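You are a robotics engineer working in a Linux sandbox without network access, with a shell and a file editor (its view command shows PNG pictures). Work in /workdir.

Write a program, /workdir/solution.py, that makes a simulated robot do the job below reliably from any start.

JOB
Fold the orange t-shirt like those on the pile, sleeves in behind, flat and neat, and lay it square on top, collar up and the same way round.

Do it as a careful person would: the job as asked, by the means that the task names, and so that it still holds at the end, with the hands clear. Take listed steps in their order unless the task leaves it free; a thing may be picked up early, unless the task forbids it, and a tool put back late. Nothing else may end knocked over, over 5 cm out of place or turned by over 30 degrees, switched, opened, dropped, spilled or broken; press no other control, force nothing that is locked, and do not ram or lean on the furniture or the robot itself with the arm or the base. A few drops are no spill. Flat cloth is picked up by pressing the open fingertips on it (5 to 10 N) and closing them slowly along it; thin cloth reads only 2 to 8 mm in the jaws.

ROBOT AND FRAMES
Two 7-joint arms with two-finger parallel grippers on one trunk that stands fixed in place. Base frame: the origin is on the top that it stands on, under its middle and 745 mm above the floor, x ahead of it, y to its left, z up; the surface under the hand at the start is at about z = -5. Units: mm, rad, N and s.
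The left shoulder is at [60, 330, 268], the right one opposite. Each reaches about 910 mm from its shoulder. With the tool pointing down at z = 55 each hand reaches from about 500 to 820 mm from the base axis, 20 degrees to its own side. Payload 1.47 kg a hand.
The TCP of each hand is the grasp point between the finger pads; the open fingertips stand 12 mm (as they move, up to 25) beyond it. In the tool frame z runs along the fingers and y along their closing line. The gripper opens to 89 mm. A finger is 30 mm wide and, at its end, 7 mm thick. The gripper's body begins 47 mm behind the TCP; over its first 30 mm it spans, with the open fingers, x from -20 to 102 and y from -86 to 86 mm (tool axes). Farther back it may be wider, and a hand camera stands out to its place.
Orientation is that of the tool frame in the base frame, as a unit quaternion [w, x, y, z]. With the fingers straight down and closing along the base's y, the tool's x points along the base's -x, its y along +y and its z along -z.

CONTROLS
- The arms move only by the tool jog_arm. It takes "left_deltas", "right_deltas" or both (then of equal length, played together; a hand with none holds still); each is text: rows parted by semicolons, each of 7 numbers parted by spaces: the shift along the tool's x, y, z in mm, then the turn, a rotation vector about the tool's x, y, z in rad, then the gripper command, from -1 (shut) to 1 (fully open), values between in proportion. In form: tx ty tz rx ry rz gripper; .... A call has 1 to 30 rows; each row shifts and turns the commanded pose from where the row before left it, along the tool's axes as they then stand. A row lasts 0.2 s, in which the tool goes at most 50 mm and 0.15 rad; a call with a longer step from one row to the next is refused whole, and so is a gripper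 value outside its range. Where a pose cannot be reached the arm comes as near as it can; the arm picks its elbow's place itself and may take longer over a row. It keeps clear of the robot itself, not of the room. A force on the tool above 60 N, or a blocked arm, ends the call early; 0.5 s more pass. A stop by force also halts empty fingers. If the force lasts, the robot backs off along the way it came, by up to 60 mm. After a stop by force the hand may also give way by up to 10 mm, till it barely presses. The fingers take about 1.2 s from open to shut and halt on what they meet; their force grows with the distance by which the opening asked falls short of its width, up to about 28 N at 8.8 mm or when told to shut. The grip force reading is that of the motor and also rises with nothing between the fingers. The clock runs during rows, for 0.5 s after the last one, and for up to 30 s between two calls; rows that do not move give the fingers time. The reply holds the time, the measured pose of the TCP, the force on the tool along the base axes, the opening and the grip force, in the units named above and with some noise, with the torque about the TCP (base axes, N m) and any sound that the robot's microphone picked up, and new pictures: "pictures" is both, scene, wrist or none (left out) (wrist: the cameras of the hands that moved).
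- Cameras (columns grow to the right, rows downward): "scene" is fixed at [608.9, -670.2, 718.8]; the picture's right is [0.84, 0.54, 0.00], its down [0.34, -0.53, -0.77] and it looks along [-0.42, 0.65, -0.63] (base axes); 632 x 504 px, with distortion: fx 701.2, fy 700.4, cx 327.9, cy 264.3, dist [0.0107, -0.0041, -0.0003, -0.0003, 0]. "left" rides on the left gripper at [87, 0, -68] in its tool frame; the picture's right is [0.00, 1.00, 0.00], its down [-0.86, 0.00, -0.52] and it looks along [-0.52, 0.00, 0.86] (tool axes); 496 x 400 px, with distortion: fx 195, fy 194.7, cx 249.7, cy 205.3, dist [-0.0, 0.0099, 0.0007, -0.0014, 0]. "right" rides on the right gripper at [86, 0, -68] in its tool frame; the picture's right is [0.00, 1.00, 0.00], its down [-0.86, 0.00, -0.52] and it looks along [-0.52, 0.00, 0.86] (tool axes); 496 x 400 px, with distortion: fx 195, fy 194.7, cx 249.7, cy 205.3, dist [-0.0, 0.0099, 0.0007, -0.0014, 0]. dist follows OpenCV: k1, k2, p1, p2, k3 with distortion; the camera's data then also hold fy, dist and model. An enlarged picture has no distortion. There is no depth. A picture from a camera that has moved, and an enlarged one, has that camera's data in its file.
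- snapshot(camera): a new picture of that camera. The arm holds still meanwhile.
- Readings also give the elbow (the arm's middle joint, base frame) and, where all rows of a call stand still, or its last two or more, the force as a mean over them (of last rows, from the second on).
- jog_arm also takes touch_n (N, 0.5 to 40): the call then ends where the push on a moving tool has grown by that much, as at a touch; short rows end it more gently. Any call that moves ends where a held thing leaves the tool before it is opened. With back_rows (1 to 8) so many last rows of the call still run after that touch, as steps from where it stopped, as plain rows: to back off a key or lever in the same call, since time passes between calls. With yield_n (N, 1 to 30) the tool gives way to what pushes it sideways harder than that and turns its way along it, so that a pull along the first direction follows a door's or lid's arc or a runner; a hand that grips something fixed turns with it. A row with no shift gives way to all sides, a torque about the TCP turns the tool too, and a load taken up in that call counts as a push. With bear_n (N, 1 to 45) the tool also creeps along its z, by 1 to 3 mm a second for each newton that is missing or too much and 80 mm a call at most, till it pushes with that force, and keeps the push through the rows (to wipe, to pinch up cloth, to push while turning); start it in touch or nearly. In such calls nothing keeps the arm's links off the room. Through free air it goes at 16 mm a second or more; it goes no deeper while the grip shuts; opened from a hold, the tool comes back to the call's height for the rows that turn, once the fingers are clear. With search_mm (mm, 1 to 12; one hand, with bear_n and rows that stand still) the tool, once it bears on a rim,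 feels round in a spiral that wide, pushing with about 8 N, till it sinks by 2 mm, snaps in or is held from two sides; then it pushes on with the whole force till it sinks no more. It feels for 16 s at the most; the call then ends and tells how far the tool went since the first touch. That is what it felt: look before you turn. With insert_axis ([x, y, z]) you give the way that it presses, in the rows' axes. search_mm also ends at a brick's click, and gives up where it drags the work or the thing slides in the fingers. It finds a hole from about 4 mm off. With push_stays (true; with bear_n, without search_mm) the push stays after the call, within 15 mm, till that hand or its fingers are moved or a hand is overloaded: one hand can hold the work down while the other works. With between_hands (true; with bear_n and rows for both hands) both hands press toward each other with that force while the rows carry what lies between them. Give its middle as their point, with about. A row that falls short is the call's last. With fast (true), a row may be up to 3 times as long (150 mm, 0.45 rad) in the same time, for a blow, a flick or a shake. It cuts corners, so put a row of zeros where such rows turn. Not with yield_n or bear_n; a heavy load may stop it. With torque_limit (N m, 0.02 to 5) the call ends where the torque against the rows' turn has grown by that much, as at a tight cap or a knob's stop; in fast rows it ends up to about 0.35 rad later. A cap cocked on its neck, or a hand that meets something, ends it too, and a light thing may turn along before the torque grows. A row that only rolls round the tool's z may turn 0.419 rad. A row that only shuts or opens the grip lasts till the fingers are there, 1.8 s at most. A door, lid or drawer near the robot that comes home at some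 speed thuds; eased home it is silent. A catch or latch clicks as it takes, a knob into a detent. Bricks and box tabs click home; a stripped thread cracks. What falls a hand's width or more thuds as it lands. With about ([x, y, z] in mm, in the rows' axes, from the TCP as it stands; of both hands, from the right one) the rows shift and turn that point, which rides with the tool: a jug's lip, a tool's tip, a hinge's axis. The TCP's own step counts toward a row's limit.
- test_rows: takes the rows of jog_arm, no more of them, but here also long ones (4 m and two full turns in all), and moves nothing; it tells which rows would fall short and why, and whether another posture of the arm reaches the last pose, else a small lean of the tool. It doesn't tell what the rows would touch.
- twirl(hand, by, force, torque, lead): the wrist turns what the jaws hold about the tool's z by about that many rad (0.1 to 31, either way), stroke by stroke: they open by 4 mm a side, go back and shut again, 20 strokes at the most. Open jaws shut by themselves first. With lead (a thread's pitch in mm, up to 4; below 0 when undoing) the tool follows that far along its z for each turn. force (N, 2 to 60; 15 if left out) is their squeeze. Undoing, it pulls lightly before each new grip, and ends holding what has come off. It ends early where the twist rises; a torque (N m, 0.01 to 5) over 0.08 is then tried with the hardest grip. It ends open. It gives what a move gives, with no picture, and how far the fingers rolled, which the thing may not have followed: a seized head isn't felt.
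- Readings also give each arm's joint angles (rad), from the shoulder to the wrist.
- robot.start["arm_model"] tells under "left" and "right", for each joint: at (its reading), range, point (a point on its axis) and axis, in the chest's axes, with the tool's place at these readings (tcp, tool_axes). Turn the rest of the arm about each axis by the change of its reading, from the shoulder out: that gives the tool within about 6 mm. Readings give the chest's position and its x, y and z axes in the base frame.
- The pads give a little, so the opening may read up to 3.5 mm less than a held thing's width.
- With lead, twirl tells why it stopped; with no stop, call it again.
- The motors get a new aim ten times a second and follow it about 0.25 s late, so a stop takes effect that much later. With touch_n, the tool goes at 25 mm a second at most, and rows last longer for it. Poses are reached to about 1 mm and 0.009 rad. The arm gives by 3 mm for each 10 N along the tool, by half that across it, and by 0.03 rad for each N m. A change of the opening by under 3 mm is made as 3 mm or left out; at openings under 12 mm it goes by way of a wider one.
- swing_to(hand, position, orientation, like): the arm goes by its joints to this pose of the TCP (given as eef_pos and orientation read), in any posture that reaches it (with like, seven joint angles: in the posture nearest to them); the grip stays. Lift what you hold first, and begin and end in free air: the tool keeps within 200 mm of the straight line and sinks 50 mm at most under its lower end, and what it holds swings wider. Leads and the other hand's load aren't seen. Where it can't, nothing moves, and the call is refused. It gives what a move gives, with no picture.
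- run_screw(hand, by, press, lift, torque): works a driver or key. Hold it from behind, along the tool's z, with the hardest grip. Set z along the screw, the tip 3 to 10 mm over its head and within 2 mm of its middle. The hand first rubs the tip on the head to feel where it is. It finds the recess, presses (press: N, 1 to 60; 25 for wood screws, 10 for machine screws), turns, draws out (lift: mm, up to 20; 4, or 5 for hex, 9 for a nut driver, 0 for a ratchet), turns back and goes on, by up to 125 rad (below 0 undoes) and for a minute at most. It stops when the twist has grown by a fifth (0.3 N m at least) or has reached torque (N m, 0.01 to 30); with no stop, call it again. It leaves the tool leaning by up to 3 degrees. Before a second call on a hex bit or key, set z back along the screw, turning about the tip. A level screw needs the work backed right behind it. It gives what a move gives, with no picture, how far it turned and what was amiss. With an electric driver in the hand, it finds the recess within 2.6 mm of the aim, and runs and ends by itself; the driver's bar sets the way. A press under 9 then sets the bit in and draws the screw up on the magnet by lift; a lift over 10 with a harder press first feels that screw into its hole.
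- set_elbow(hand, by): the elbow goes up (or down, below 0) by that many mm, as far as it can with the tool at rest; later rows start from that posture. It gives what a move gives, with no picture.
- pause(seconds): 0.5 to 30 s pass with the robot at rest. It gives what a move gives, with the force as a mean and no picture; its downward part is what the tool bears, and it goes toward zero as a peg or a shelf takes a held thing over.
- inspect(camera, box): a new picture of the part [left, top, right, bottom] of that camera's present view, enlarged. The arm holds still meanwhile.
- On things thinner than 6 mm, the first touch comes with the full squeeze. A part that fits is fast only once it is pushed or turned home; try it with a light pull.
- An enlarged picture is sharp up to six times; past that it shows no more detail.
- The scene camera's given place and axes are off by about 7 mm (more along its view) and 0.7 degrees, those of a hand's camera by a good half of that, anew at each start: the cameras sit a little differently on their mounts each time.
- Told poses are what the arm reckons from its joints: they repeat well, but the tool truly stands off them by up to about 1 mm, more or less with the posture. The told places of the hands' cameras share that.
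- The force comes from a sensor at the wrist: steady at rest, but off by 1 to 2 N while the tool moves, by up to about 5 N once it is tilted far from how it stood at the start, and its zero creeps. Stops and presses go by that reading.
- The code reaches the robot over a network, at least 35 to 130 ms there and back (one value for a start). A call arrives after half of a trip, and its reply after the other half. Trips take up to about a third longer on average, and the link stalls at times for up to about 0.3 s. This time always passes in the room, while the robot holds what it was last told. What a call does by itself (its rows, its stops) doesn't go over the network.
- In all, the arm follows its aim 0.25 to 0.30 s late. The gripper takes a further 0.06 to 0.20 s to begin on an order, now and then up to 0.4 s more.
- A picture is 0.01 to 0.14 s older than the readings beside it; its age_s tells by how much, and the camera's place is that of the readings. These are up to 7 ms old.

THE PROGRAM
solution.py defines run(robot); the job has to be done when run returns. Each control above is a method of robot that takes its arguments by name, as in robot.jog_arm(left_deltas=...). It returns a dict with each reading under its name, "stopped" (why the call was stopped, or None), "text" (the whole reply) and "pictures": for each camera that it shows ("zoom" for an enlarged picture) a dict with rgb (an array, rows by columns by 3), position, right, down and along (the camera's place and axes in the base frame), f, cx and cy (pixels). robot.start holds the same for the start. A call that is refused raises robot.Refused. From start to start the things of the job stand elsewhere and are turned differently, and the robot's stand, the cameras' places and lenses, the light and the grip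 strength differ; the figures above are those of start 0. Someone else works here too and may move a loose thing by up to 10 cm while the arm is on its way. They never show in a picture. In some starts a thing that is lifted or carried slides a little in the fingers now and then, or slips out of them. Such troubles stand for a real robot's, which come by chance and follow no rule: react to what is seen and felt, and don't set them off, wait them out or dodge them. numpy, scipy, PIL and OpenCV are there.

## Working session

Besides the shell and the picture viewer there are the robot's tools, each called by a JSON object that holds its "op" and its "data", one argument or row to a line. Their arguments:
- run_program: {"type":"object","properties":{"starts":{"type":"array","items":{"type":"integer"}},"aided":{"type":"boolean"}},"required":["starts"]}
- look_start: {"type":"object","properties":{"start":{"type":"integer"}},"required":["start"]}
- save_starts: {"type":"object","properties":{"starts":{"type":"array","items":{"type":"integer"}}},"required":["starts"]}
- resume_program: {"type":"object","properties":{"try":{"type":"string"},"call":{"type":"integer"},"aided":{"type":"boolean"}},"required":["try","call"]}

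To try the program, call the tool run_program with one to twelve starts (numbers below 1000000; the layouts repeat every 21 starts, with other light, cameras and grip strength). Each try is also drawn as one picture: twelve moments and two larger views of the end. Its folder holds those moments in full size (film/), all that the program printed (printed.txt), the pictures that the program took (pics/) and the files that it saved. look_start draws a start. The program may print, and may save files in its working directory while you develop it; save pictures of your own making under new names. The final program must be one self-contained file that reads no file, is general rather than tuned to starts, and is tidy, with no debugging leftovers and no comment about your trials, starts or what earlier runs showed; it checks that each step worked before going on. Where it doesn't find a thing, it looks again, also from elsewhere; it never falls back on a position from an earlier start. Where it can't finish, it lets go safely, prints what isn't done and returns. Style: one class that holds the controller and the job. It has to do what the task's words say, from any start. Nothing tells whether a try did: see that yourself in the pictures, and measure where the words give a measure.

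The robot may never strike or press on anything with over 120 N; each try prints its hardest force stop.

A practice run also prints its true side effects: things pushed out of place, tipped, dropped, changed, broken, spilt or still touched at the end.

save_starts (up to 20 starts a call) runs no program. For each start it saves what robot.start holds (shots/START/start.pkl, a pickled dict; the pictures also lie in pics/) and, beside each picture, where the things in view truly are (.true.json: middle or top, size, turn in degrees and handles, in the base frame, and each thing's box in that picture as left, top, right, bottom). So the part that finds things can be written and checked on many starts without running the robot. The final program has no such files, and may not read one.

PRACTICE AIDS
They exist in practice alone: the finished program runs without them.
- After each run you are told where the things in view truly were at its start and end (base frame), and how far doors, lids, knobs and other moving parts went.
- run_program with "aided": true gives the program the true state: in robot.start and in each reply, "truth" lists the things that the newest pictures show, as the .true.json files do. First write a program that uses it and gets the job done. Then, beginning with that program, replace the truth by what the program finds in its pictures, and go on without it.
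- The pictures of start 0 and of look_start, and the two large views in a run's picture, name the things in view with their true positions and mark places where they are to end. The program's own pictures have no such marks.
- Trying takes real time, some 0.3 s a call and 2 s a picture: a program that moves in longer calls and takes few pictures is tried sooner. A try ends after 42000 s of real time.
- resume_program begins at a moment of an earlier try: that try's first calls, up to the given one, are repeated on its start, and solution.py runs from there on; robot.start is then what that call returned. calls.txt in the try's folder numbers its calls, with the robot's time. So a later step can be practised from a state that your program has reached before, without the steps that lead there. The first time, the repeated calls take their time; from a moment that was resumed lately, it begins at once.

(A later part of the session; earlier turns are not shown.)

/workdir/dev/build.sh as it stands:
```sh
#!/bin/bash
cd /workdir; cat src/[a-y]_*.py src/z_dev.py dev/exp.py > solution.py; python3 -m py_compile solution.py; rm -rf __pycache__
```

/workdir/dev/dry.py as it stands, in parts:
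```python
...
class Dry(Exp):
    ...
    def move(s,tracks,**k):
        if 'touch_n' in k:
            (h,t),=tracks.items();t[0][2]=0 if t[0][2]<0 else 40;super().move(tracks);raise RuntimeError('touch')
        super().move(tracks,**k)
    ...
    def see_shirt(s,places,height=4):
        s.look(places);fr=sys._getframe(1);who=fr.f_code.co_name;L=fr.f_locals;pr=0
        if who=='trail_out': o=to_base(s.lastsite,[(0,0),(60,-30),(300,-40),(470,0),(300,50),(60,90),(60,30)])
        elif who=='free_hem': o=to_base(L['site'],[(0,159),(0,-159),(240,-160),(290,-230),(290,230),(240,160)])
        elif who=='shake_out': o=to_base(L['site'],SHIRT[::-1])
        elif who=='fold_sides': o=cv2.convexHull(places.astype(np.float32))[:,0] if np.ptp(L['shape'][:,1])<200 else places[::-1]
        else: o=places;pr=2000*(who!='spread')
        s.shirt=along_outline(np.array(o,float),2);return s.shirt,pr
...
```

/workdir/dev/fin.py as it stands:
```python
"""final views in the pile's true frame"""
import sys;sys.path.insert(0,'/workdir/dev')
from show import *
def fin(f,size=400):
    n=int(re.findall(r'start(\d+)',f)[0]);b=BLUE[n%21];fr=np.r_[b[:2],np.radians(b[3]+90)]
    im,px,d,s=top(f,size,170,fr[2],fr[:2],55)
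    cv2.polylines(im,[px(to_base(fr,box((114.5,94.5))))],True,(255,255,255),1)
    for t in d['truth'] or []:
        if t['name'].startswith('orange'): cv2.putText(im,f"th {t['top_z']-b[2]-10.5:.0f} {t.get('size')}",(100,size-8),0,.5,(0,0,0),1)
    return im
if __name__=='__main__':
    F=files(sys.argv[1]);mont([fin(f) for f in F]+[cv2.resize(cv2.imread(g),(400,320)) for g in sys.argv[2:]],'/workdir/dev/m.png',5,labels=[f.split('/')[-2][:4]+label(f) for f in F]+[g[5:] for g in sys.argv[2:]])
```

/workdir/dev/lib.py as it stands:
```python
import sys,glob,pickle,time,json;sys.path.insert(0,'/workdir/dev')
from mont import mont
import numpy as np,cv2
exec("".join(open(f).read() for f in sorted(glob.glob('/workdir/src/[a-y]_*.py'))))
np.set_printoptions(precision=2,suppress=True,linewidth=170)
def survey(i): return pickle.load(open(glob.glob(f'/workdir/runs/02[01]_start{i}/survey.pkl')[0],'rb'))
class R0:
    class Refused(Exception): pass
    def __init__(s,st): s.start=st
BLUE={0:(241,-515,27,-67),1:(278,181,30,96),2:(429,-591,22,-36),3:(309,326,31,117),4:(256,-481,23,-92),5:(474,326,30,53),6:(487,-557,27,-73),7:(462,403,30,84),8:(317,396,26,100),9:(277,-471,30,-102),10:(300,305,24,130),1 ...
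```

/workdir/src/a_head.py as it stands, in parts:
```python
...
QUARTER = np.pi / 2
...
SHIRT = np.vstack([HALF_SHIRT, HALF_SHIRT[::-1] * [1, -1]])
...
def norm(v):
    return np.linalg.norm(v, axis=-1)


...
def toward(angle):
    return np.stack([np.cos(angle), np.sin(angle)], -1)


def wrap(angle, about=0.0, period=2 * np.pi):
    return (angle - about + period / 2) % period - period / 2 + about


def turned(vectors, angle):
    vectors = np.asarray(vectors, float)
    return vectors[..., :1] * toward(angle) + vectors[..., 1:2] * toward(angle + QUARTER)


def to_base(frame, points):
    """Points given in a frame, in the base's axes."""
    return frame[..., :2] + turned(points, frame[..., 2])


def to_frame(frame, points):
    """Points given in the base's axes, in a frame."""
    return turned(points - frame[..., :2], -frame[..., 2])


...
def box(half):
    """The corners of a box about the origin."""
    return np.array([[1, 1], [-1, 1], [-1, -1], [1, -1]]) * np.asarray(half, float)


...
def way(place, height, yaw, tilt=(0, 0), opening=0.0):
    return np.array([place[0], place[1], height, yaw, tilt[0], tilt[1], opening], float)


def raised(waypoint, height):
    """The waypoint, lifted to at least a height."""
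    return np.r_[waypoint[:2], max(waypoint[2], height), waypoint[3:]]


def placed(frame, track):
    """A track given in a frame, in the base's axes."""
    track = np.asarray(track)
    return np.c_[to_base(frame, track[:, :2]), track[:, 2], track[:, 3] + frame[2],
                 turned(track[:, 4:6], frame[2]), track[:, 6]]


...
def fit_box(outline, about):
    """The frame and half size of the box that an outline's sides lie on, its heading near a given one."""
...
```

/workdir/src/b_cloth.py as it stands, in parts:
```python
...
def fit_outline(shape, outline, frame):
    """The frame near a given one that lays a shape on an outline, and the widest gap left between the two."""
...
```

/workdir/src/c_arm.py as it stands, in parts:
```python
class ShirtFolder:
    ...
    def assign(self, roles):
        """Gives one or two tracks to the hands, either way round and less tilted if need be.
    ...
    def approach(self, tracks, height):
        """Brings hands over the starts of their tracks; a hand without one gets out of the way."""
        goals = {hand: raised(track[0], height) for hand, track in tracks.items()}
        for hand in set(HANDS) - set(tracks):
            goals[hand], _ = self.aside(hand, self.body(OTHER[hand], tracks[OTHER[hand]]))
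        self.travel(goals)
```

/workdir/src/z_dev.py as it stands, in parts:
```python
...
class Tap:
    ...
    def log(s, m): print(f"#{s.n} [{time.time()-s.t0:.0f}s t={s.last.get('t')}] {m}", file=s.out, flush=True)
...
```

View /workdir/dev/m.png

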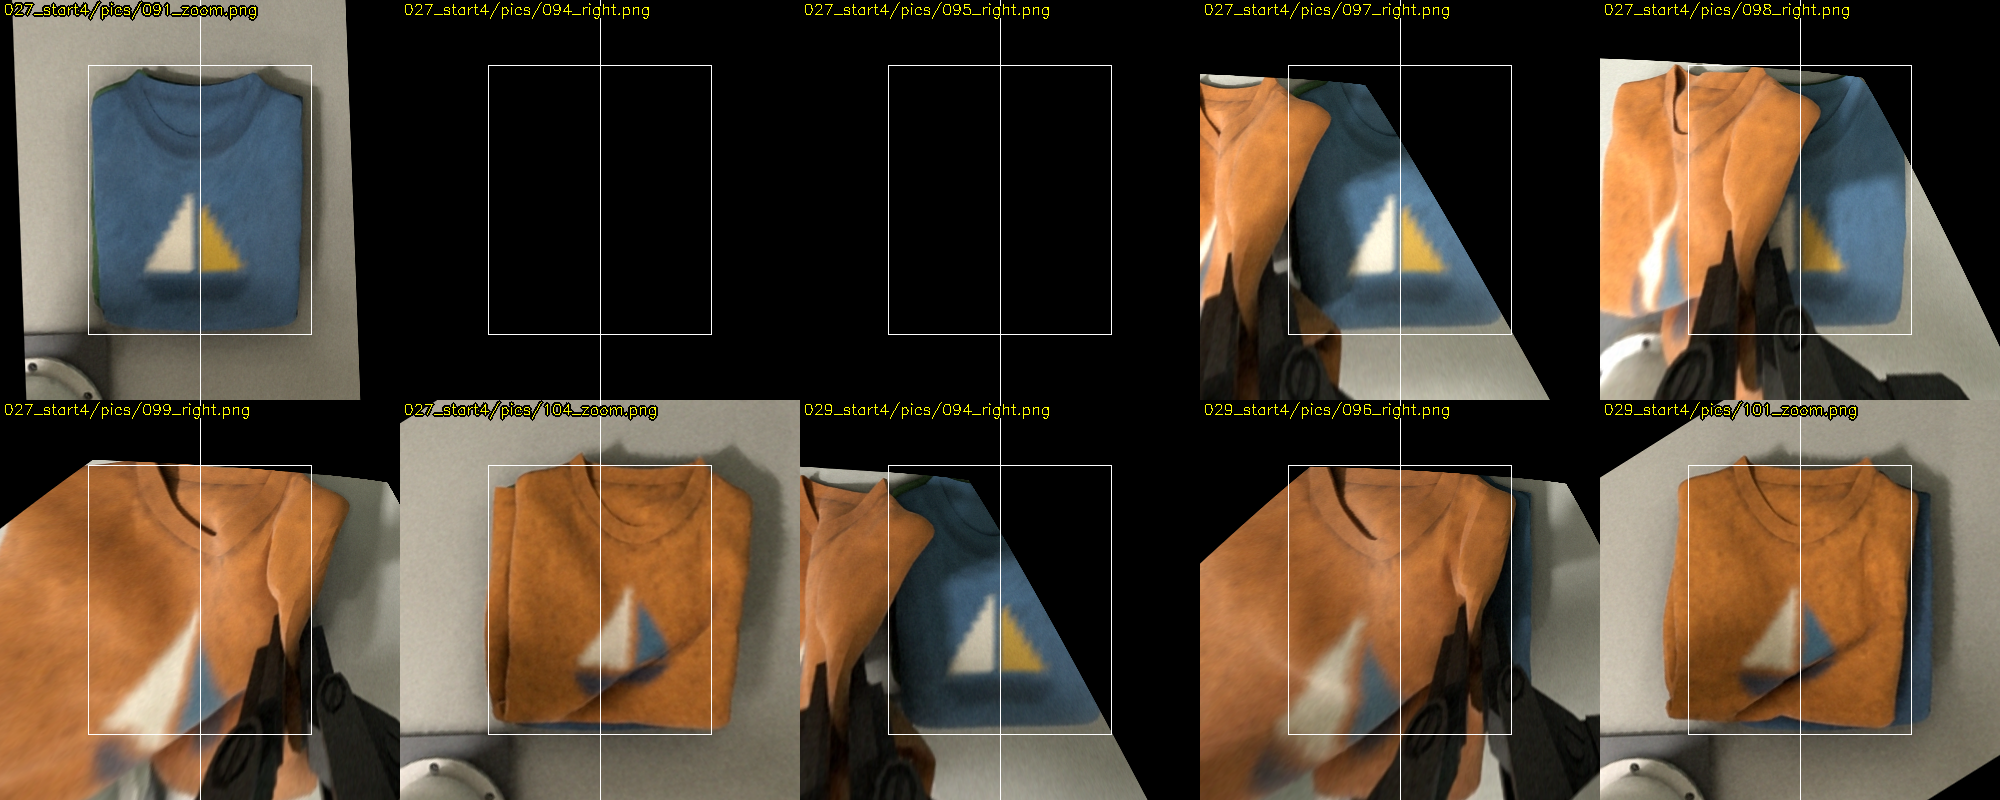

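```bash
cd /workdir && tail -14 runs/024_start30/log.txt | cut -c1-260; ls runs/024_start30 runs/024_start30/film; cat dev/exp024.py; cat dev/mont.py
```

```text
#65 [1860s t=193.7]   move<fold_in_half<do_job  432 254 113 o=24.4 F=0 0 -0 j3=-0.7 j5=-0.2 j7=-1.4 | 569 149 110 o=23.6 F=0 0 0 j3=0.3 j5=-0.1 j7=0.4
#66 [1871s t=198.9]   move<travel<approach  436 190 492 o=88.8 F=0 0 -0 j3=-0.5 j5=0.0 j7=-1.2 | 248 -138 441 o=88.4 F=0 -0 -0 j3=0.2 j5=0.1 j7=0.2
#67 [1872s t=200.4]   straighten<look<look  435 190 492 o=88.8 F=0 -0 -0 j3=-0.1 j5=0.1 j7=-1.3 | 248 -138 441 o=88.4 F=0 0 -0 j3=0.2 j5=0.1 j7=0.2
#68 [1873s t=None] LOOK 10_fold_in_half z=-1.8 own=[[429, 243, 2], [518, 146, 7], [468, 224, 8], [522, 184, 4]] neck=[553, 258, 0] open=0.35 top=38.0
#69 [1875s t=202.5]   move<travel<approach  470 232 493 o=88.8 F=0 -0 -0 j3=-0.1 j5=0.1 j7=-1.4 | 248 -137 443 o=88.4 F=0 -0 -0 j3=0.2 j5=0.1 j7=0.2
#70 [1875s t=None] LOOK 11_fold_in_half z=-1.8 own=[[429, 243, 2], [518, 146, 7], [468, 224, 8], [522, 184, 4]] neck=[553, 258, 0] open=0.35 top=38.0
#70 [1875s t=None] HOLD room=69 right:[556.0, 107.0] yaw=1.0 tilt=0.00
#71 [1878s t=206.1]   move<travel<approach  471 227 443 o=88.8 F=-0 0 -0 j3=-0.1 j5=-0.0 j7=-1.3 | 557 106 124 o=55.6 F=0 0 1 j3=0.3 j5=-0.2 j7=-0.1
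#72 [1888s t=207.3]   move<take_hold<take_hold  471 227 443 o=88.8 F=0 0 -0 j3=-0.1 j5=-0.0 j7=-1.3 | 556 106 29 o=55.6 F=0 -1 3 j3=0.3 j5=-0.3 j7=-0.1
#73 [1953s t=210.0]   move<take_hold<take_hold  471 227 443 o=88.8 F=0 0 -0 j3=-0.1 j5=-0.0 j7=-1.3 | 555 110 32 o=4.8 F=-1 2 7 j3=0.3 j5=-0.3 j7=-0.1
#74 [2121s t=216.6]   move<stack<do_job  471 227 443 o=88.8 F=0 0 0 j3=-0.1 j5=-0.0 j7=-1.3 | 269 -497 90 o=4.8 F=0 0 -0 j3=-0.4 j5=-0.3 j7=-0.2
#75 [2167s t=219.7]   move<stack<do_job  471 227 443 o=88.8 F=0 0 0 j3=-0.1 j5=-0.0 j7=-1.3 | 251 -585 151 o=43.6 F=0 -0 0 j3=-0.6 j5=-0.3 j7=-0.5
#76 [2169s t=222.4]   move<travel<approach  470 228 443 o=88.8 F=0 0 -0 j3=-0.1 j5=-0.0 j7=-1.3 | 187 -472 492 o=88.8 F=1 -0 -0 j3=-0.2 j5=-0.2 j7=-0.5
#77 [2170s t=None] LOOK 12_stack z=-1.8 own=[[347, -418, 2], [275, -530, 50], [326, -462, 25], [317, -516, 45]] neck=[391, -530, 23] open=0.31 top=77.0
runs/024_start30:
01_see_pile.pkl
02_spread.pkl
03_trail_out.pkl
04_free_hem.pkl
05_shake_out.pkl
06_fold_sides.pkl
07_fold_sides.pkl
08_fold_sides.pkl
09_fold_sides.pkl
10_fold_in_half.pkl
11_fold_in_half.pkl
12_stack.pkl
calls.txt
film
film.png
log.txt
pics
printed.txt
solution.py

runs/024_start30/film:
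00_0s.png
01_11s.png
02_33s.png
03_52s.png
04_75s.png
05_92s.png
06_114s.png
07_129s.png
08_152s.png
09_173s.png
10_206s.png
11_222s.png
P = {}
def lay_by_hem(site, half=145.0):
    lay = [[way((LENGTH + 25, across), 420, QUARTER), way((130, across), 75, QUARTER),
            way((10, across), 14, QUARTER, (0.5 * P["tilt"], 0))] for across in (half, -half)]
    return [placed(site, [way((LENGTH - 50, track[0][1]), 460, QUARTER), *track, *release(track[-1], (-20, 0))])
            for track in lay]
def side_tracks(shirt, points, side, crease, v):
    corner, sleeve = outermost(points, (-1, side)), outermost(points, (0.3, side))
    along = corner[0] + v.get("along", 14)
    edge = side * (side * points[np.abs(points[:, 0] - along) < 3, 1]).max()
    yaws = v.get("yaw", (0, 0))
    spots = [np.array([along, edge - side * (2 + 4 * abs(np.sin(yaws[0])))]), sleeve + (-4, -5 * side)]
    return [placed(shirt, fold_over(spot, spot * (1, -1) + (0, 2 * crease + 8 * side), yaw, 22, 14, 0.55 * P["tilt"]))
            for spot, yaw in zip(spots, yaws)]
def down_tracks(shirt, shoulders, v):
    out = []
    for spot in shoulders:
        side = np.sign(spot[1]); yaw = QUARTER + side * v.get("twist", 0); draw = np.array([v.get("draw", 0), 0])
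        spot = spot - (v.get("din", 12), 0)
        t = fold_over(spot + draw, np.array([v.get("dend", 22), spot[1]]) + draw, yaw, v.get("op", 50), 22, 0.4 * P["tilt"])
        t[0, :2] = spot; t[:, 5] = -v.get("splay", 0.15) * side
        out.append(placed(shirt, t))
    return out
STARTS = [4, 25, 46, 67, 88, 109, 9, 30, 51, 72, 93, 114]
SIDES = [({}, {}), ({}, {}), (dict(along=80), dict(along=80)), (dict(along=120), dict(along=120)),
         (dict(yaw=(QUARTER, QUARTER)),) * 2, (dict(yaw=(.8, .8)),) * 2, (dict(one=(0, 1)),) * 2, (dict(one=(1, 0)),) * 2,
         (dict(one=(0, 1), along=80),) * 2, (dict(yaw=(-.8, -.8), along=60),) * 2, (dict(one=(0, 1), along=130),) * 2, (dict(yaw=(QUARTER, QUARTER), along=70),) * 2]
DOWN = [dict(y=80), dict(y=80), dict(y=80, twist=.6), dict(y=80, twist=-.6), dict(y=70, draw=40), dict(y=80, splay=0),
        dict(y=0, din=22, op=80, dend=40), dict(y=80, twist=1.0, splay=.2), dict(y=70), dict(y=0, din=8, op=40, dend=35), dict(y=80, op=40), dict(y=80, op=36, din=8)]
SLIDE = [dict(op=56, i=6), dict(op=44, i=2), dict(op=70, i=12), dict(op=56, i=6, h=(25, 20, 12)), dict(op=56, i=6, h=(80, 60, 16)), dict(op=56, i=6, press=4),
         dict(op=50, i=12, yaw=0), dict(op=56, i=6, tilt=0), dict(op=70, i=12, press=8), dict(op=56, i=6, tilt=2), dict(op=88, i=20, tilt=2), dict(op=36, i=14, yaw=0)]
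class Exp(Dev):
    def vary(s, n):
        k = STARTS.index(n)
        P.update(tilt=[1, 0][k % 2], sides=SIDES[k], down=DOWN[k], slide=SLIDE[k])
        s.robot.log(str(P))
        if k == 0 and type(s.robot.r).__name__ != "Mock":
            for goal in ({"left": way((380, -200), 100, s.state["left"][3]), "right": way((380, -230), 100, s.state["right"][3])},
                         {"left": way((60, 0), 60, s.state["left"][3])}, {"left": way((200, 330), 10, -1)}, {"left": way((240, 330), 10, -1)}):
                try: s.robot.log(s.robot.r.test_rows(**{h + "_deltas": s.deltas(h, [(s.tips(w) + TIP * UP, tool_axes(w[None])[0], 30)]) for h, w in goal.items()})["text"])
                except Exception as e: s.robot.log(repr(e))
    def spread(s):
        for _ in range(2):
            try: return super().spread()
            except RuntimeError as e: s.robot.log(f"RETRY {e}"); s.let_go()
        raise RuntimeError("not spread")
    def fold_sides(s, shirt):
        shape = along_outline(SHIRT, 4)
        for side, v in zip((1, -1), P["sides"]):
            roles = side_tracks(shirt, to_frame(shirt, s.shirt), side, side * s.pile_half[1], v)
            if "one" in v:
                s.move(s.take_hold([roles[v["one"][0]]]), step=35)
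                s.see_shirt(to_base(shirt, shape), 8)
                if v["one"][0] == 0 or (side * to_frame(shirt, s.shirt)[:, 1]).max() > 120:
                    roles = side_tracks(shirt, to_frame(shirt, s.shirt), side, side * s.pile_half[1], v)
                    s.move(s.take_hold([roles[v["one"][1]]]), step=35)
            else:
                if s.assign(roles)[0] < -15: s.robot.log("FALLBACK side"); roles = side_tracks(shirt, to_frame(shirt, s.shirt), side, side * s.pile_half[1], {})
                s.move(s.take_hold(roles), step=35)
            shape = shape[side * shape[:, 1] < s.pile_half[1]]
            outline, _ = s.see_shirt(to_base(shirt, shape), 8)
            shirt, gap = fit_outline(shape, outline, shirt); s.robot.log(f"gap {gap:.0f}")
        return shirt
    def fold_in_half(s, shirt):
        points, v = to_frame(shirt, s.shirt), P["down"]
        sh = lambda y: np.array([(points[np.abs(points[:, 1] - a) < 3, 0].max(), a) for a in ((y, -y) if y else (0,))])
        roles = down_tracks(shirt, sh(v["y"]), v)
        if s.assign(roles)[0] < -15: s.robot.log("FALLBACK down"); roles = down_tracks(shirt, sh(80), {})
        s.move(s.take_hold(roles), step=40)
        outline, printed = s.see_shirt(to_base(shirt, box(s.pile_half) + (110, 0)), 14)
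        return fit_box(outline, shirt[2] + np.pi)
    def stack(s, packet, half):
        v = P["slide"]
        if "press" in v:
            turn = wrap(s.pile[2] - packet[2]); turn += np.sign(turn) * .3
            _, tr = s.assign([np.array([way(packet, 24, packet[2] + QUARTER, opening=89), way(packet, 24, packet[2] + QUARTER + turn, opening=89)])])
            s.approach(tr, 100); (h, t), = tr.items()
            s.move({h: t[:1]}); s.move({h: [t[0]] * 6 + [t[1]]}, bear_n=v["press"])
            outline, _ = s.see_shirt(s.shirt, 14); packet, half = fit_box(outline, packet[2] + .7 * turn)
        t = s.slide_track(packet, half); n = len(t)
        out = unit(t[0, :2] - packet[:2]); t[0, :2] -= (v["i"] - 6) * out; t[0, 6] = v["op"]
        t[n - 4:, :2] += (22 - v["i"]) * unit(t[n - 4, :2] - s.pile[:2])
        if "h" in v: t[n - 6:, 2] += np.r_[v["h"], [v["h"][2]] * 3] - np.r_[45, 35, [16] * 4]
        t[:, 4:6] *= v.get("tilt", 1)
        if "yaw" in v: t[:, 3] += QUARTER
        s.move(s.take_hold([t]), step=30)
        s.see_shirt(to_base(s.pile, box(s.pile_half)), s.pile_height + 10)
import sys,cv2,numpy as np
def mont(files,out,cols,w=None,labels=None):
    ims=[cv2.imread(f) if isinstance(f,str) else f for f in files]
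    if w: ims=[cv2.resize(i,(w,int(i.shape[0]*w/i.shape[1])),interpolation=cv2.INTER_AREA) for i in ims]
    H=max(i.shape[0] for i in ims);W=max(i.shape[1] for i in ims)
    rows=(len(ims)+cols-1)//cols
    o=np.zeros((rows*H,cols*W,3),np.uint8)
    for k,i in enumerate(ims):
        y,x=k//cols*H,k%cols*W
        o[y:y+i.shape[0],x:x+i.shape[1]]=i
        lab=labels[k] if labels else (files[k].split('/')[-1][:-4] if isinstance(files[k],str) else '')
        cv2.putText(o,lab,(x+3,y+14),0,0.5,(0,0,0),3);cv2.putText(o,lab,(x+3,y+14),0,0.5,(0,255,255),1)
    cv2.imwrite(out,o)
if __name__=='__main__':
    mont(sys.argv[4:],sys.argv[1],int(sys.argv[2]),int(sys.argv[3]))
```

```bash
cd /workdir && python3 dev/show.py '024_start30/09,024_start30/1,023_start21/08,023_start21/09,023_start21/1,023_start4/08,023_start4/09,023_start4/1' 6 330 200
```

```text
(no output)
```

View /workdir/dev/m.png

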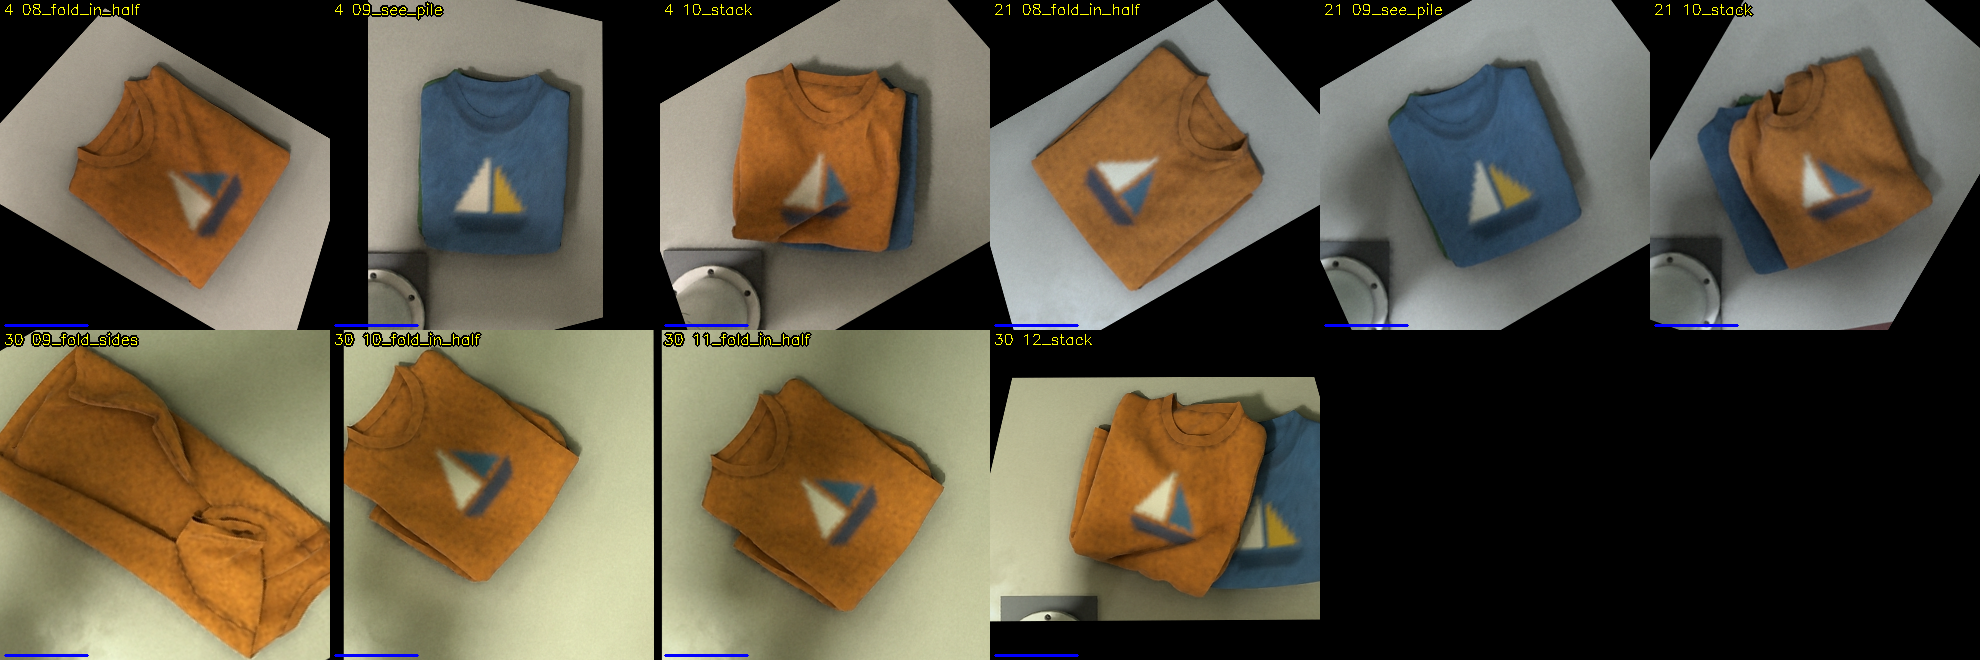

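```bash
cd /workdir && cat runs/025*/log.txt | cut -c1-220; ls runs/025*/pics runs/025*/film; sed -n '/^RESUME/,$p' runs/025*/solution.py; python3 dev/mont.py dev/m.png 5 400 runs/025*/pics/*.png
```

```text
#0 [0s t=185.1] FAILED Traceback (most recent call last):
  File "solution.py", line 1032, in run
    if "arm_model" in robot.start: s = Exp(tap); s.vary(n); s.do_job()
                                       ~~~^^^^^
  File "solution.py", line 380, in __init__
    self.lens = {hand: robot.start["pictures"][hand] for hand in HANDS}
                       ~~~~~~~~~~~~~~~~~~~~~~~^^^^^^
KeyError: 'left'

runs/025_start4/film:
00_0s.png
01_16s.png
02_30s.png
03_51s.png
04_68s.png
05_80s.png
06_93s.png
07_107s.png
08_123s.png
09_147s.png
10_166s.png
11_185s.png

runs/025_start4/pics:
090_zoom.json
090_zoom.png
RESUME = {4: "023_start4/09", 30: "024_start30/11", 21: "023_start21/09", 25: "024_start25/05", 9: "024_start9/05", 51: "024_start51/05"}
def scoop(edge, out, yaw, tilt, widest=62, deep=14):
    track = []
    for share in np.linspace(0, 1, 8):
        o = widest + (20 - widest) * share
        short = 55 - np.sqrt(55 ** 2 - (o / 2 - 8.6) ** 2)
        inward = -10 + (10 + deep) * share + o / 2 * np.cos(tilt) + short * np.sin(tilt)
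        height = max((o / 2 + 6) * np.sin(tilt), 9 - o / 2 * np.sin(tilt)) - short * np.cos(tilt)
        track.append(way(edge - inward * out, height, yaw, -tilt * out, o))
    return track + [np.r_[track[-1][:6], 0]]
class Exp(Dev):
    def resumed(s, n):
        if n in (25, 9, 51): return s.brush(n)
        packet, half = fit_box(s.shirt, {4: .9, 30: .9, 21: -.95}[n])
        if n == 21:
            turn = wrap(s.pile[2] - packet[2]) - .4
            _, tr = s.assign([np.array([way(packet, 16, packet[2] + QUARTER, opening=89), way(packet, 16, packet[2] + QUARTER + turn, opening=89)])])
            s.approach(tr, 100); (h, t), = tr.items()
            s.move({h: t[:1]}); s.move({h: [t[0]] * 6 + [t[1]]}, bear_n=4)
            outline, _ = s.see_shirt(s.shirt, 14); s.robot.log(f"{packet} {turn}"); packet, half = fit_box(outline, packet[2] + .7 * turn); s.robot.log(f"{packet}")
        tilt, hs = {4: (.35, (45, 35)), 30: (.25, (70, 70)), 21: (.55, (70, 70))}[n]
        t = s.slide_track(packet, half); m = len(t)
        out = unit(t[0, :2] - packet[:2]); sc = scoop(t[0, :2] + 6 * out, out, t[0, 3], tilt)
        t[m - 4:, :2] += 12 * unit(t[m - 4, :2] - s.pile[:2])
        t[m - 6:m - 4, 2] += np.array(hs) - (45, 35); t[1:m - 6, 2] = 30
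        _, tr = s.assign([np.vstack([sc, t[1:]])]); (h, t), = tr.items()
        s.approach(tr, 100); s.move({h: [raised(t[0], 45), t[0]]}, pictures="wrist")
        s.move({h: t[1:5]}, pictures="wrist"); s.move({h: t[5:9]}, pictures="wrist")
        s.move({h: t[9:-5]}, step=35, pictures="wrist"); s.move({h: t[-5:-4]}, step=30, pictures="wrist"); s.move({h: t[-4:-3]}, step=30, pictures="wrist")
        s.move({h: t[-3:]})
        s.see_shirt(to_base(s.pile, box(s.pile_half + 40)), s.pile_height + 10)
    def brush(s, n):
        hem, _ = find_hem(s.shirt); shirt, gap = fit_outline(SHIRT, s.shirt, hem)
        for hs, tilt in {25: [((7, 7), 0), ((4, 4), 0)], 9: [((7, 7), .4), ((4, 4), .4)], 51: [((10, 6), -.4), ((4, 4), -.4)]}[n]:
            roles = [placed(shirt, [way((330, 105 * side), z, 0, (0, tilt * side)), way((295, 265 * side), z, 0, (0, tilt * side)), way((290, 280 * side), 60, 0, (0, tilt * side))]) for side, z in zip((1, -1), hs)]
            room, tr = s.assign(roles); s.robot.log(f"room {room}")
            s.approach(tr, 100); s.move({h: [raised(t[0], 25), t[0]] for h, t in tr.items()}); s.move({h: t[1:] for h, t in tr.items()}, step=20)
            outline, _ = s.see_shirt(to_base(shirt, SHIRT)); shirt, gap = fit_outline(SHIRT, outline, shirt)
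```

View /workdir/dev/m.png

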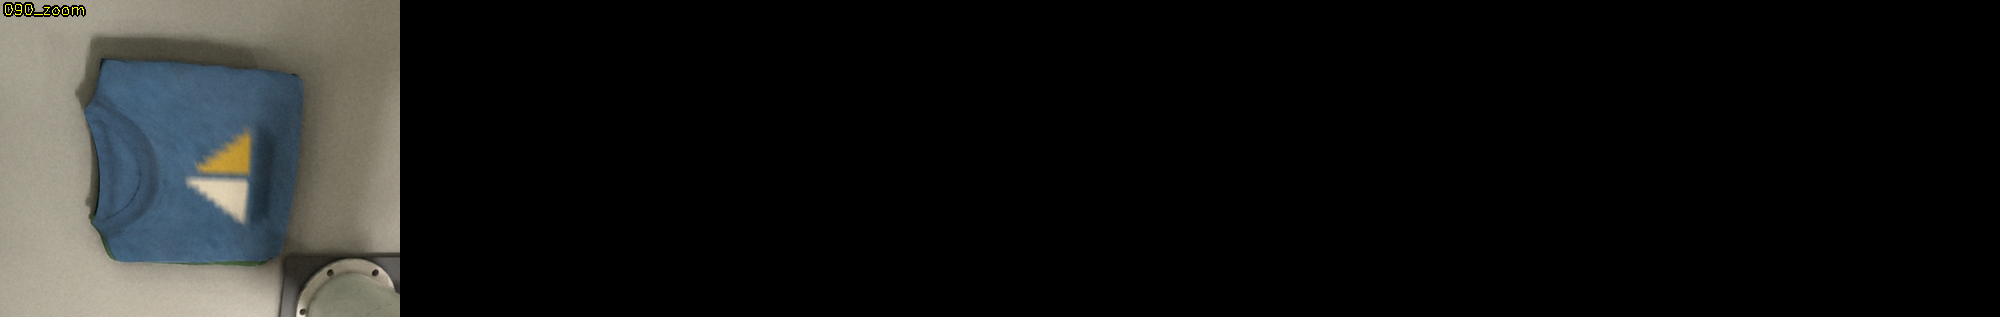

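```bash
cd /workdir && cat > dev/exp.py <<'EOF'
RESUME = {4: "023_start4/09", 30: "024_start30/11", 21: "023_start21/09", 25: "024_start25/05", 9: "024_start9/05", 51: "024_start51/05"}
RUN = int(os.getcwd().split("/")[-1][:3]) if "runs" in os.getcwd() else int(os.environ.get("RUN", 0))
def scoop(edge, out, yaw, tilt, widest=62, deep=14):
    track = []
    for share in np.linspace(0, 1, 8):
        o = widest + (20 - widest) * share
        short = 55 - np.sqrt(55 ** 2 - (o / 2 - 8.6) ** 2)
        inward = -10 + (10 + deep) * share + o / 2 * np.cos(tilt) + short * np.sin(tilt)
        height = max((o / 2 + 6) * np.sin(tilt), 9 - o / 2 * np.sin(tilt)) - short * np.cos(tilt)
        track.append(way(edge - inward * out, height, yaw, -tilt * out, o))
    return track + [np.r_[track[-1][:6], 0]]
def carry(packet, goal, top, edge, front, back, tilt, hang=1.0, shift=0):
    out = toward(edge); yaw = edge + QUARTER; L = front + back - 22; o = shift * toward(yaw)
    sc = np.array(scoop(o + front * out, out, yaw, tilt, 56, 22))
    arc = np.array([way(o + (front - 22 - L * b) * out, 15 + L * h, yaw, -tilt * (1 - h) * out) for b, h in ((.1, .35), (.33, .68), (.7, 1))])
    high = arc[-1] + way((0, 0), top + 10, 0)
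    goal = np.r_[goal[:2], wrap(goal[2], packet[2])]
    down = np.vstack([arc[::-1], sc[::-1], raised(sc[0], 90)]); down[:, 2] += top + 1
    down[0, :2] -= 25 * out
    return np.vstack([placed(packet, np.vstack([sc, arc, high])), placed(goal, [down[0] + way((0, 0), 10, 0)]), placed(goal, down)])
class Exp(Dev):
    def resumed(s, n):
        if n in (25, 9, 51): return s.brush(n)
        packet, half = fit_box(s.shirt, {4: .9, 30: .9, 21: -.95}[n])
        edge, goal, top = {31: (-QUARTER, s.pile, s.pile_height), 32: (np.pi, np.array([400, -150, 1.5]), 0), 33: (0, s.pile, s.pile_height)}[RUN]
        pts = turned(to_frame(packet, s.shirt), -edge); mid = pts[np.abs(pts[:, 1]) < 15, 0]
        t = carry(packet, goal, top, edge, mid.max(), -mid.min(), .35)
        room, tr = s.assign([t]); (h, t), = tr.items(); s.robot.log(f"{room} {h} {norm(t[0,4:6])} {mid.max()} {mid.min()} {half}")
        s.approach(tr, 100); s.move({h: [raised(t[0], 45), *t[:13]]}, pictures="both")
        s.move({h: t[13:16]}, pictures="both"); s.move({h: t[16:18]}, step=25, pictures="wrist")
        s.move({h: t[18:]})
        s.see_shirt(to_base(goal, box(s.pile_half + 20)), top + 14)
    def brush(s, n):
        hem = np.array([497, 193, -2.17]); shirt, gap = fit_outline(SHIRT, s.shirt, hem)
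        for hs in ((8, 5), (3, 3)):
            for side, z in zip((1, -1), hs):
                room, tr = s.assign([placed(shirt, [way((330, 105 * side), z, 0), way((295, 265 * side), z, 0), way((290, 280 * side), 60, 0)])]); s.robot.log(f"room {room}")
                s.approach(tr, 100); s.move({h: [raised(t[0], 25), t[0]] for h, t in tr.items()}); s.move({h: t[1:] for h, t in tr.items()}, step=20)
            outline, _ = s.see_shirt(to_base(shirt, SHIRT)); shirt, gap = fit_outline(SHIRT, outline, shirt)
EOF
dev/build.sh; cat dev/dry.py dev/mock.py | head -80
```

```text
"""dry run of the job's motions with ideal cloth"""
import sys,os;os.environ['OMP_NUM_THREADS']=os.environ['OPENBLAS_NUM_THREADS']='1';sys.path.insert(0,'/workdir/dev')
from lib import *
import mock,traceback
exec(open('/workdir/solution.py').read())
ROOMS=pickle.load(open('/workdir/runs/rooms.pkl','rb'))
class Dry(Exp):
    def survey(s):
        st=dict(s.state)
        for f in(.8,-.4): s.move({h:[way(w,450,f*w[3],opening=89)] for h,w in st.items()})
        shots=[(h,r['pictures'][h]) for r in survey(s.i) for h in HANDS];s.read_room(shots);s.fake=None;return shots
    def read_room(s,shots):
        for k in('edges','walls','mount','white','pile','pile_half'): setattr(s,k,ROOMS[s.i][k])
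    def move(s,tracks,**k):
        if 'touch_n' in k:
            (h,t),=tracks.items();t[0][2]=0 if t[0][2]<0 else 40;super().move(tracks);raise RuntimeError('touch')
        super().move(tracks,**k)
    def look(s,*a,**k): s.warmth=lambda *a:None;ShirtFolder.look(s,*a,**k)
    def see_pile(s):
        s.look(to_base(s.pile,box(s.pile_half+25)));s.pile=np.r_[BLUE[s.i][:2],np.radians(BLUE[s.i][3]+90)];s.pile_half=np.array([108,89.])
    def site(s,*a,**k): s.lastsite=super().site(*a,**k);return s.lastsite
    def see_shirt(s,places,height=4):
        s.look(places);fr=sys._getframe(1);who=fr.f_code.co_name;L=fr.f_locals;pr=0
        if who=='trail_out': o=to_base(s.lastsite,[(0,0),(60,-30),(300,-40),(470,0),(300,50),(60,90),(60,30)])
        elif who=='free_hem': o=to_base(L['site'],[(0,159),(0,-159),(240,-160),(290,-230),(290,230),(240,160)])
        elif who=='shake_out': o=to_base(L['site'],SHIRT[::-1])
        elif who=='fold_sides': o=cv2.convexHull(places.astype(np.float32))[:,0] if np.ptp(L['shape'][:,1])<200 else places[::-1]
        else: o=places;pr=2000*(who!='spread')
        s.shirt=along_outline(np.array(o,float),2);return s.shirt,pr
if __name__=='__main__':
  for n in map(int,sys.argv[1:]):
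    os.makedirs(f'/tmp/mock/start{n}',exist_ok=True);os.chdir(f'/tmp/mock/start{n}')
    m=mock.Mock(n);m.nw=5;s=Dry(Tap(m));s.i=n%21;s.vary(n);t0=time.time()
    try: s.do_job();print(n,'ok',m.st['t'],m.n,round(time.time()-t0),[l.split('room=')[1].split()[0] for l in open('log.txt') if 'HOLD' in l])
    except RuntimeError as e: print(n,'FAILED',e,[f.name for f in traceback.extract_tb(e.__traceback__)][2:])
"""dry run: kinematic stand-in that returns canned pictures"""
import sys,os,pickle,json,copy,runpy,numpy as np
from scipy.spatial.transform import Rotation as Rot
sys.path.insert(0,'/workdir/dev')
import base
class Mock:
    class Refused(Exception): pass
    def __init__(s,n):
        s.start=pickle.load(open(f'/workdir/shots/{n%21}/start.pkl','rb'))
        s.start['truth']=json.load(open(f'/workdir/shots/{n%21}/pics/000_scene.true.json'))['things']
        s.st=copy.deepcopy(s.start)
        base.truth(s.st)['own_corners']=[[470,100,0],[400,140,0],[400,-100,290],[400,-200,0]] if n<21 else [[470,100,0],[400,140,0],[420,160,0],[400,-200,0]]
        s.k={h:base.Kin(s.start['arm_model'][h],np.array(s.start['chest position'])) for h in base.HANDS};s.q={h:np.array(s.start[h+'_joint angles']) for h in base.HANDS};s.n=0
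    def check(s,poses):
        for h,(p,R) in poses.items():
            s.q[h][2]*=0.8;s.q[h],e=s.k[h].ik(p,R,s.q[h]);s.st[h+'_joint angles']=list(s.q[h])
            if e>0.01 and s.cnt()and s.warn!=(s.n,h): s.warn=(s.n,h);print('call',s.n,h,'unreachable',p.round(),s.q[h].round(2))
        g=base.gap(*[base.balls(s.k[h],s.q[h]) for h in base.HANDS])
        if g<0 and s.cnt() and s.warn!=(s.n,'c'): s.warn=(s.n,'c');print('call',s.n,'collision',g,{h:v[0].round() for h,v in poses.items()})
    warn=None;nw=0
    def cnt(s): s.nw+=1;return s.nw<8
    def R(s,h): q=s.st[h+'_orientation'];return Rot.from_quat([*q[1:],q[0]]).as_matrix()
    def set(s,h,p,R):
        q=Rot.from_matrix(R).as_quat();s.st[h+'_orientation']=[q[3],*q[:3]];s.st[h+'_eef_pos']=list(map(float,p))
        pic=s.st['pictures'][h];pic['position']=p+R@[87,0,-68];pic['right']=R[:,1];pic['down']=R@[-.857,0,-.515];pic['along']=R@[-.515,0,.857]
    def out(s): return copy.deepcopy(s.st)
    def fake(s,own,neck): t=base.truth(s.st);t['own_corners']=own;t['neck']=neck
    def jog_arm(s,**k):
        s.n+=1;tr={}
        for h in('left','right'):
            if h+'_deltas' in k:
                p,R=np.array(s.st[h+'_eef_pos']),s.R(h);rows=k[h+'_deltas'].split(';');assert len(rows)<=30
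                for r in rows:
                    v=np.array(r.split(),float);m=3 if k.get('fast') else 1
                    assert np.linalg.norm(v[:3])<=50*m and abs(v[6])<=1,v
                    assert np.linalg.norm(v[3:6])<=.15*m or (np.abs(v[[0,1,2,3,4]]).max()==0 and abs(v[5])<.419),v
                    p=p+R@v[:3];R=R@Rot.from_rotvec(v[3:6]).as_matrix();tr.setdefault(h,[]).append((p,R))
                s.set(h,p,R);s.st[h+'_opening']=max(4.5,(v[6]+1)*44.5)
        for i in range(len(rows)): s.check({h:t[i] for h,t in tr.items()})
        s.st['t']=round(s.st['t']+.5+.2*len(rows),1);return s.out()
    def swing_to(s,hand,position,orientation,like=None):
        s.n+=1;s.q[hand]=np.array(like)
        s.set(hand,np.array(position),Rot.from_quat([*orientation[1:],orientation[0]]).as_matrix());return s.out()
    def snapshot(s,camera): return s.out()
    def pause(s,seconds): return s.out()
```

{"op": "resume_program", "data": {
  "try": "023_start4",
  "call": 66,
  "aided": true
}}

```text
start 4: the program ran to its end; ended at 211 s after 8 calls; force stops 0; side effects: none; picture: runs/031_start4/film.png
truly, at the start (base frame, mm): orange t-shirt middle [266.0, -110.0, 18.0], its own corners (two of the hem, then the upper outer ends) [[285.0, -113.0, -7.0], [241.0, -63.0, -7.0], [212.0, -32.0, -3.0], [345.0, -170.0, -7.0]], the middle of its top edge [244.0, 3.0, -6.0], 24% lying open; folded blue t-shirt middle [256.0, -481.0, 23.0], turned -92.0 degrees; folded green t-shirt middle [267.0, -477.0, 2.0], turned -95.0 degrees
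truly, at the end (base frame, mm): orange t-shirt middle [244.0, -473.0, 41.0], its own corners (two of the hem, then the upper outer ends) [[340.0, -367.0, -6.0], [312.0, -530.0, 39.0], [237.0, -545.0, 50.0], [233.0, -355.0, -7.0]], the middle of its top edge [330.0, -503.0, 44.0], 32% lying open
```

```bash
cd /workdir && cat runs/031*/log.txt | cut -c1-220; python3 dev/fin.py 031*/10 $(ls runs/031*/pics/*.png | grep -v -e zoom -e left)
```

```text
#66 [0s t=185.1] 67.21712519803538 right 0.35 98.10047094255296 -99.95102554068995 [108.4313379 100.3615439]
#67 [4s t=190.9]   move<travel<approach  330 330 437 o=88.7 F=0 0 -0 j3=-0.1 j5=-0.0 j7=0.0 | 526 57 115 o=55.6 F=-0 0 -0 j3=0.1 j5=0.3 j7=-0.5
#68 [70s t=196.0]   move<resumed<run  330 330 437 o=88.7 F=0 -0 -0 j3=-0.1 j5=-0.0 j7=0.0 | 413 135 260 o=7.9 F=-0 1 -1 j3=0.1 j5=-0.0 j7=-0.0
#69 [159s t=200.9]   move<resumed<run  330 330 437 o=88.7 F=0 0 0 j3=-0.1 j5=-0.0 j7=0.0 | 251 -500 195 o=7.6 F=0 0 -1 j3=-0.8 j5=-0.6 j7=-0.1
#70 [213s t=202.7]   move<resumed<run  330 330 437 o=88.7 F=0 0 0 j3=-0.1 j5=-0.0 j7=0.0 | 252 -557 67 o=7.6 F=-2 1 11 j3=-1.5 j5=-0.7 j7=-0.4
#71 [275s t=205.3]   move<resumed<run  330 330 437 o=88.7 F=0 0 0 j3=-0.1 j5=-0.0 j7=0.0 | 250 -569 145 o=56.0 F=0 0 -0 j3=-1.3 j5=-0.6 j7=-0.4
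#72 [278s t=208.8]   move<travel<approach  330 331 437 o=88.7 F=0 -0 0 j3=-0.1 j5=-0.0 j7=-0.0 | 188 -520 487 o=88.7 F=0 0 -0 j3=-0.5 j5=-0.4 j7=-0.7
#73 [280s t=210.9]   straighten<look<look  330 331 437 o=88.7 F=0 -0 0 j3=-0.1 j5=-0.0 j7=-0.0 | 188 -521 487 o=88.7 F=0 0 -0 j3=-0.2 j5=0.0 j7=-1.4
#74 [280s t=None] LOOK 10_resumed z=-8.5 own=[[340, -367, -6], [312, -530, 39], [237, -545, 50], [233, -355, -7]] neck=[330, -503, 44] open=0.32 top=80.0
```

View /workdir/dev/m.png

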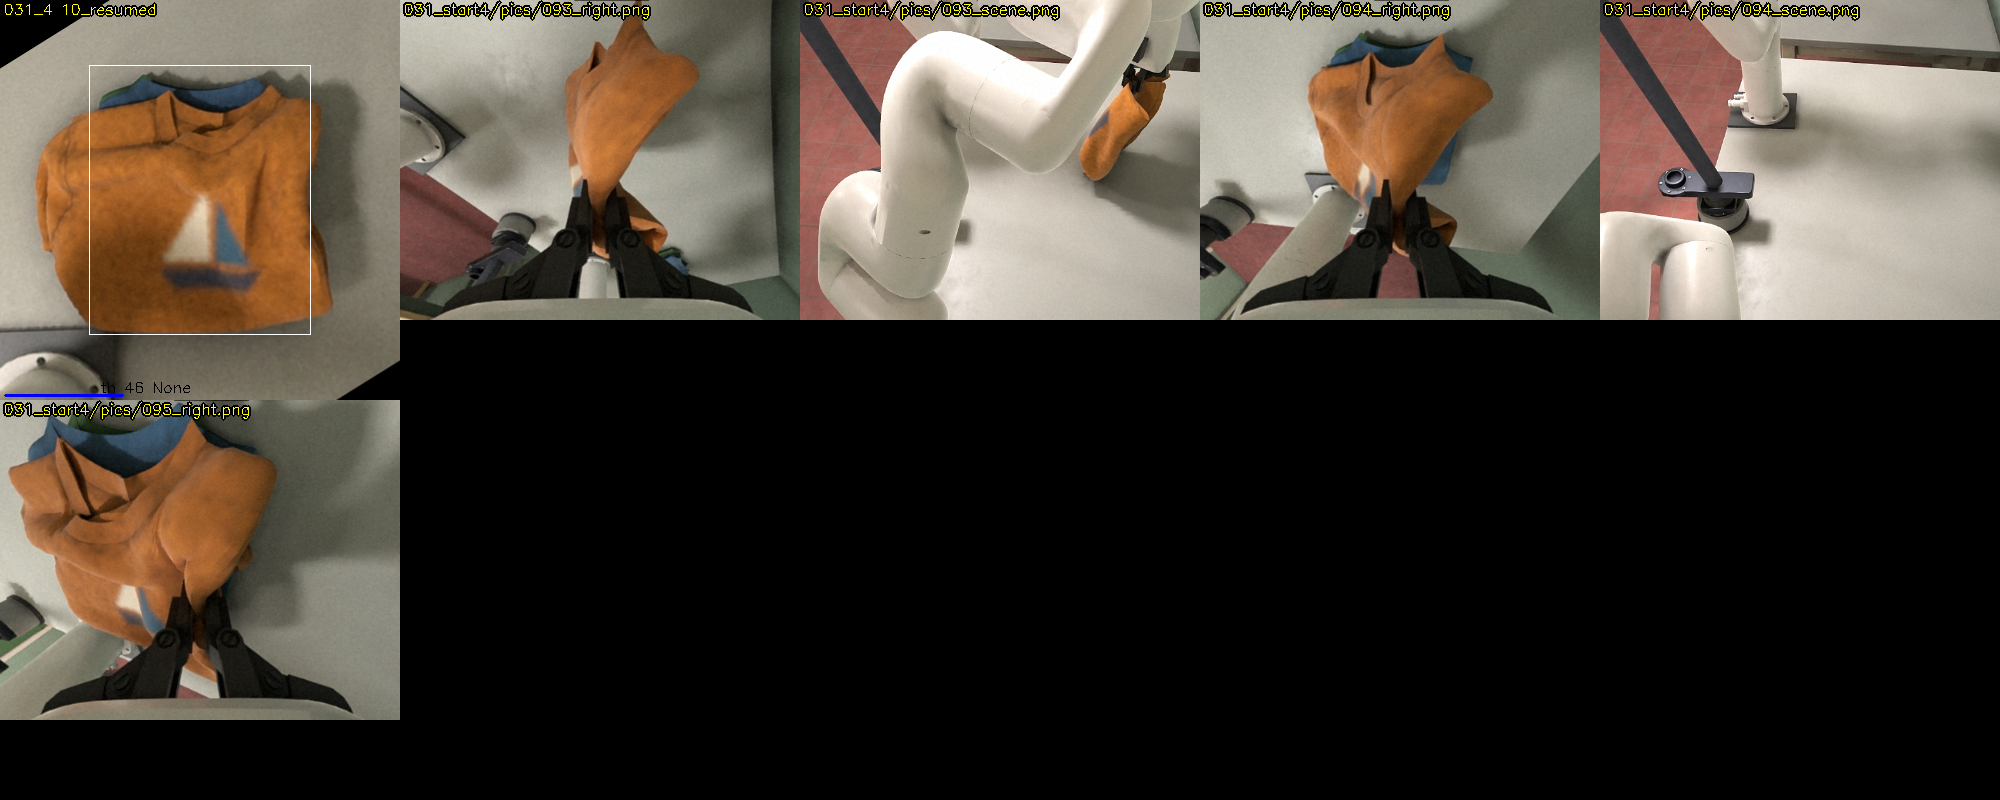

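{"op": "resume_program", "data": {
  "try": "023_start4",
  "call": 66,
  "aided": true
}}

```text
start 4: the program ran to its end; ended at 210 s after 7 calls; force stops 0; side effects: none; picture: runs/032_start4/film.png
truly, at the start (base frame, mm): orange t-shirt middle [266.0, -110.0, 18.0], its own corners (two of the hem, then the upper outer ends) [[285.0, -113.0, -7.0], [241.0, -63.0, -7.0], [212.0, -32.0, -3.0], [345.0, -170.0, -7.0]], the middle of its top edge [244.0, 3.0, -6.0], 24% lying open; folded blue t-shirt middle [256.0, -481.0, 23.0], turned -92.0 degrees; folded green t-shirt middle [267.0, -477.0, 2.0], turned -95.0 degrees
truly, at the end (base frame, mm): orange t-shirt middle [399.0, -160.0, 15.0], its own corners (two of the hem, then the upper outer ends) [[377.0, -150.0, -7.0], [439.0, -126.0, -6.0], [474.0, -89.0, -7.0], [354.0, -174.0, 4.0]], the middle of its top edge [425.0, -72.0, -4.0], 24% lying open
```

{"op": "resume_program", "data": {
  "try": "023_start4",
  "call": 66,
  "aided": true
}}

```text
start 4: the program ran to its end; ended at 214 s after 7 calls; force stops 0; side effects: none; picture: runs/033_start4/film.png
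truly, at the start (base frame, mm): orange t-shirt middle [266.0, -110.0, 18.0], its own corners (two of the hem, then the upper outer ends) [[285.0, -113.0, -7.0], [241.0, -63.0, -7.0], [212.0, -32.0, -3.0], [345.0, -170.0, -7.0]], the middle of its top edge [244.0, 3.0, -6.0], 24% lying open; folded blue t-shirt middle [256.0, -481.0, 23.0], turned -92.0 degrees; folded green t-shirt middle [267.0, -477.0, 2.0], turned -95.0 degrees
truly, at the end (base frame, mm): orange t-shirt middle [240.0, -416.0, 38.0], its own corners (two of the hem, then the upper outer ends) [[251.0, -263.0, 4.0], [309.0, -288.0, 2.0], [295.0, -514.0, 36.0], [207.0, -352.0, 37.0]], the middle of its top edge [314.0, -496.0, 35.0], 34% lying open
```

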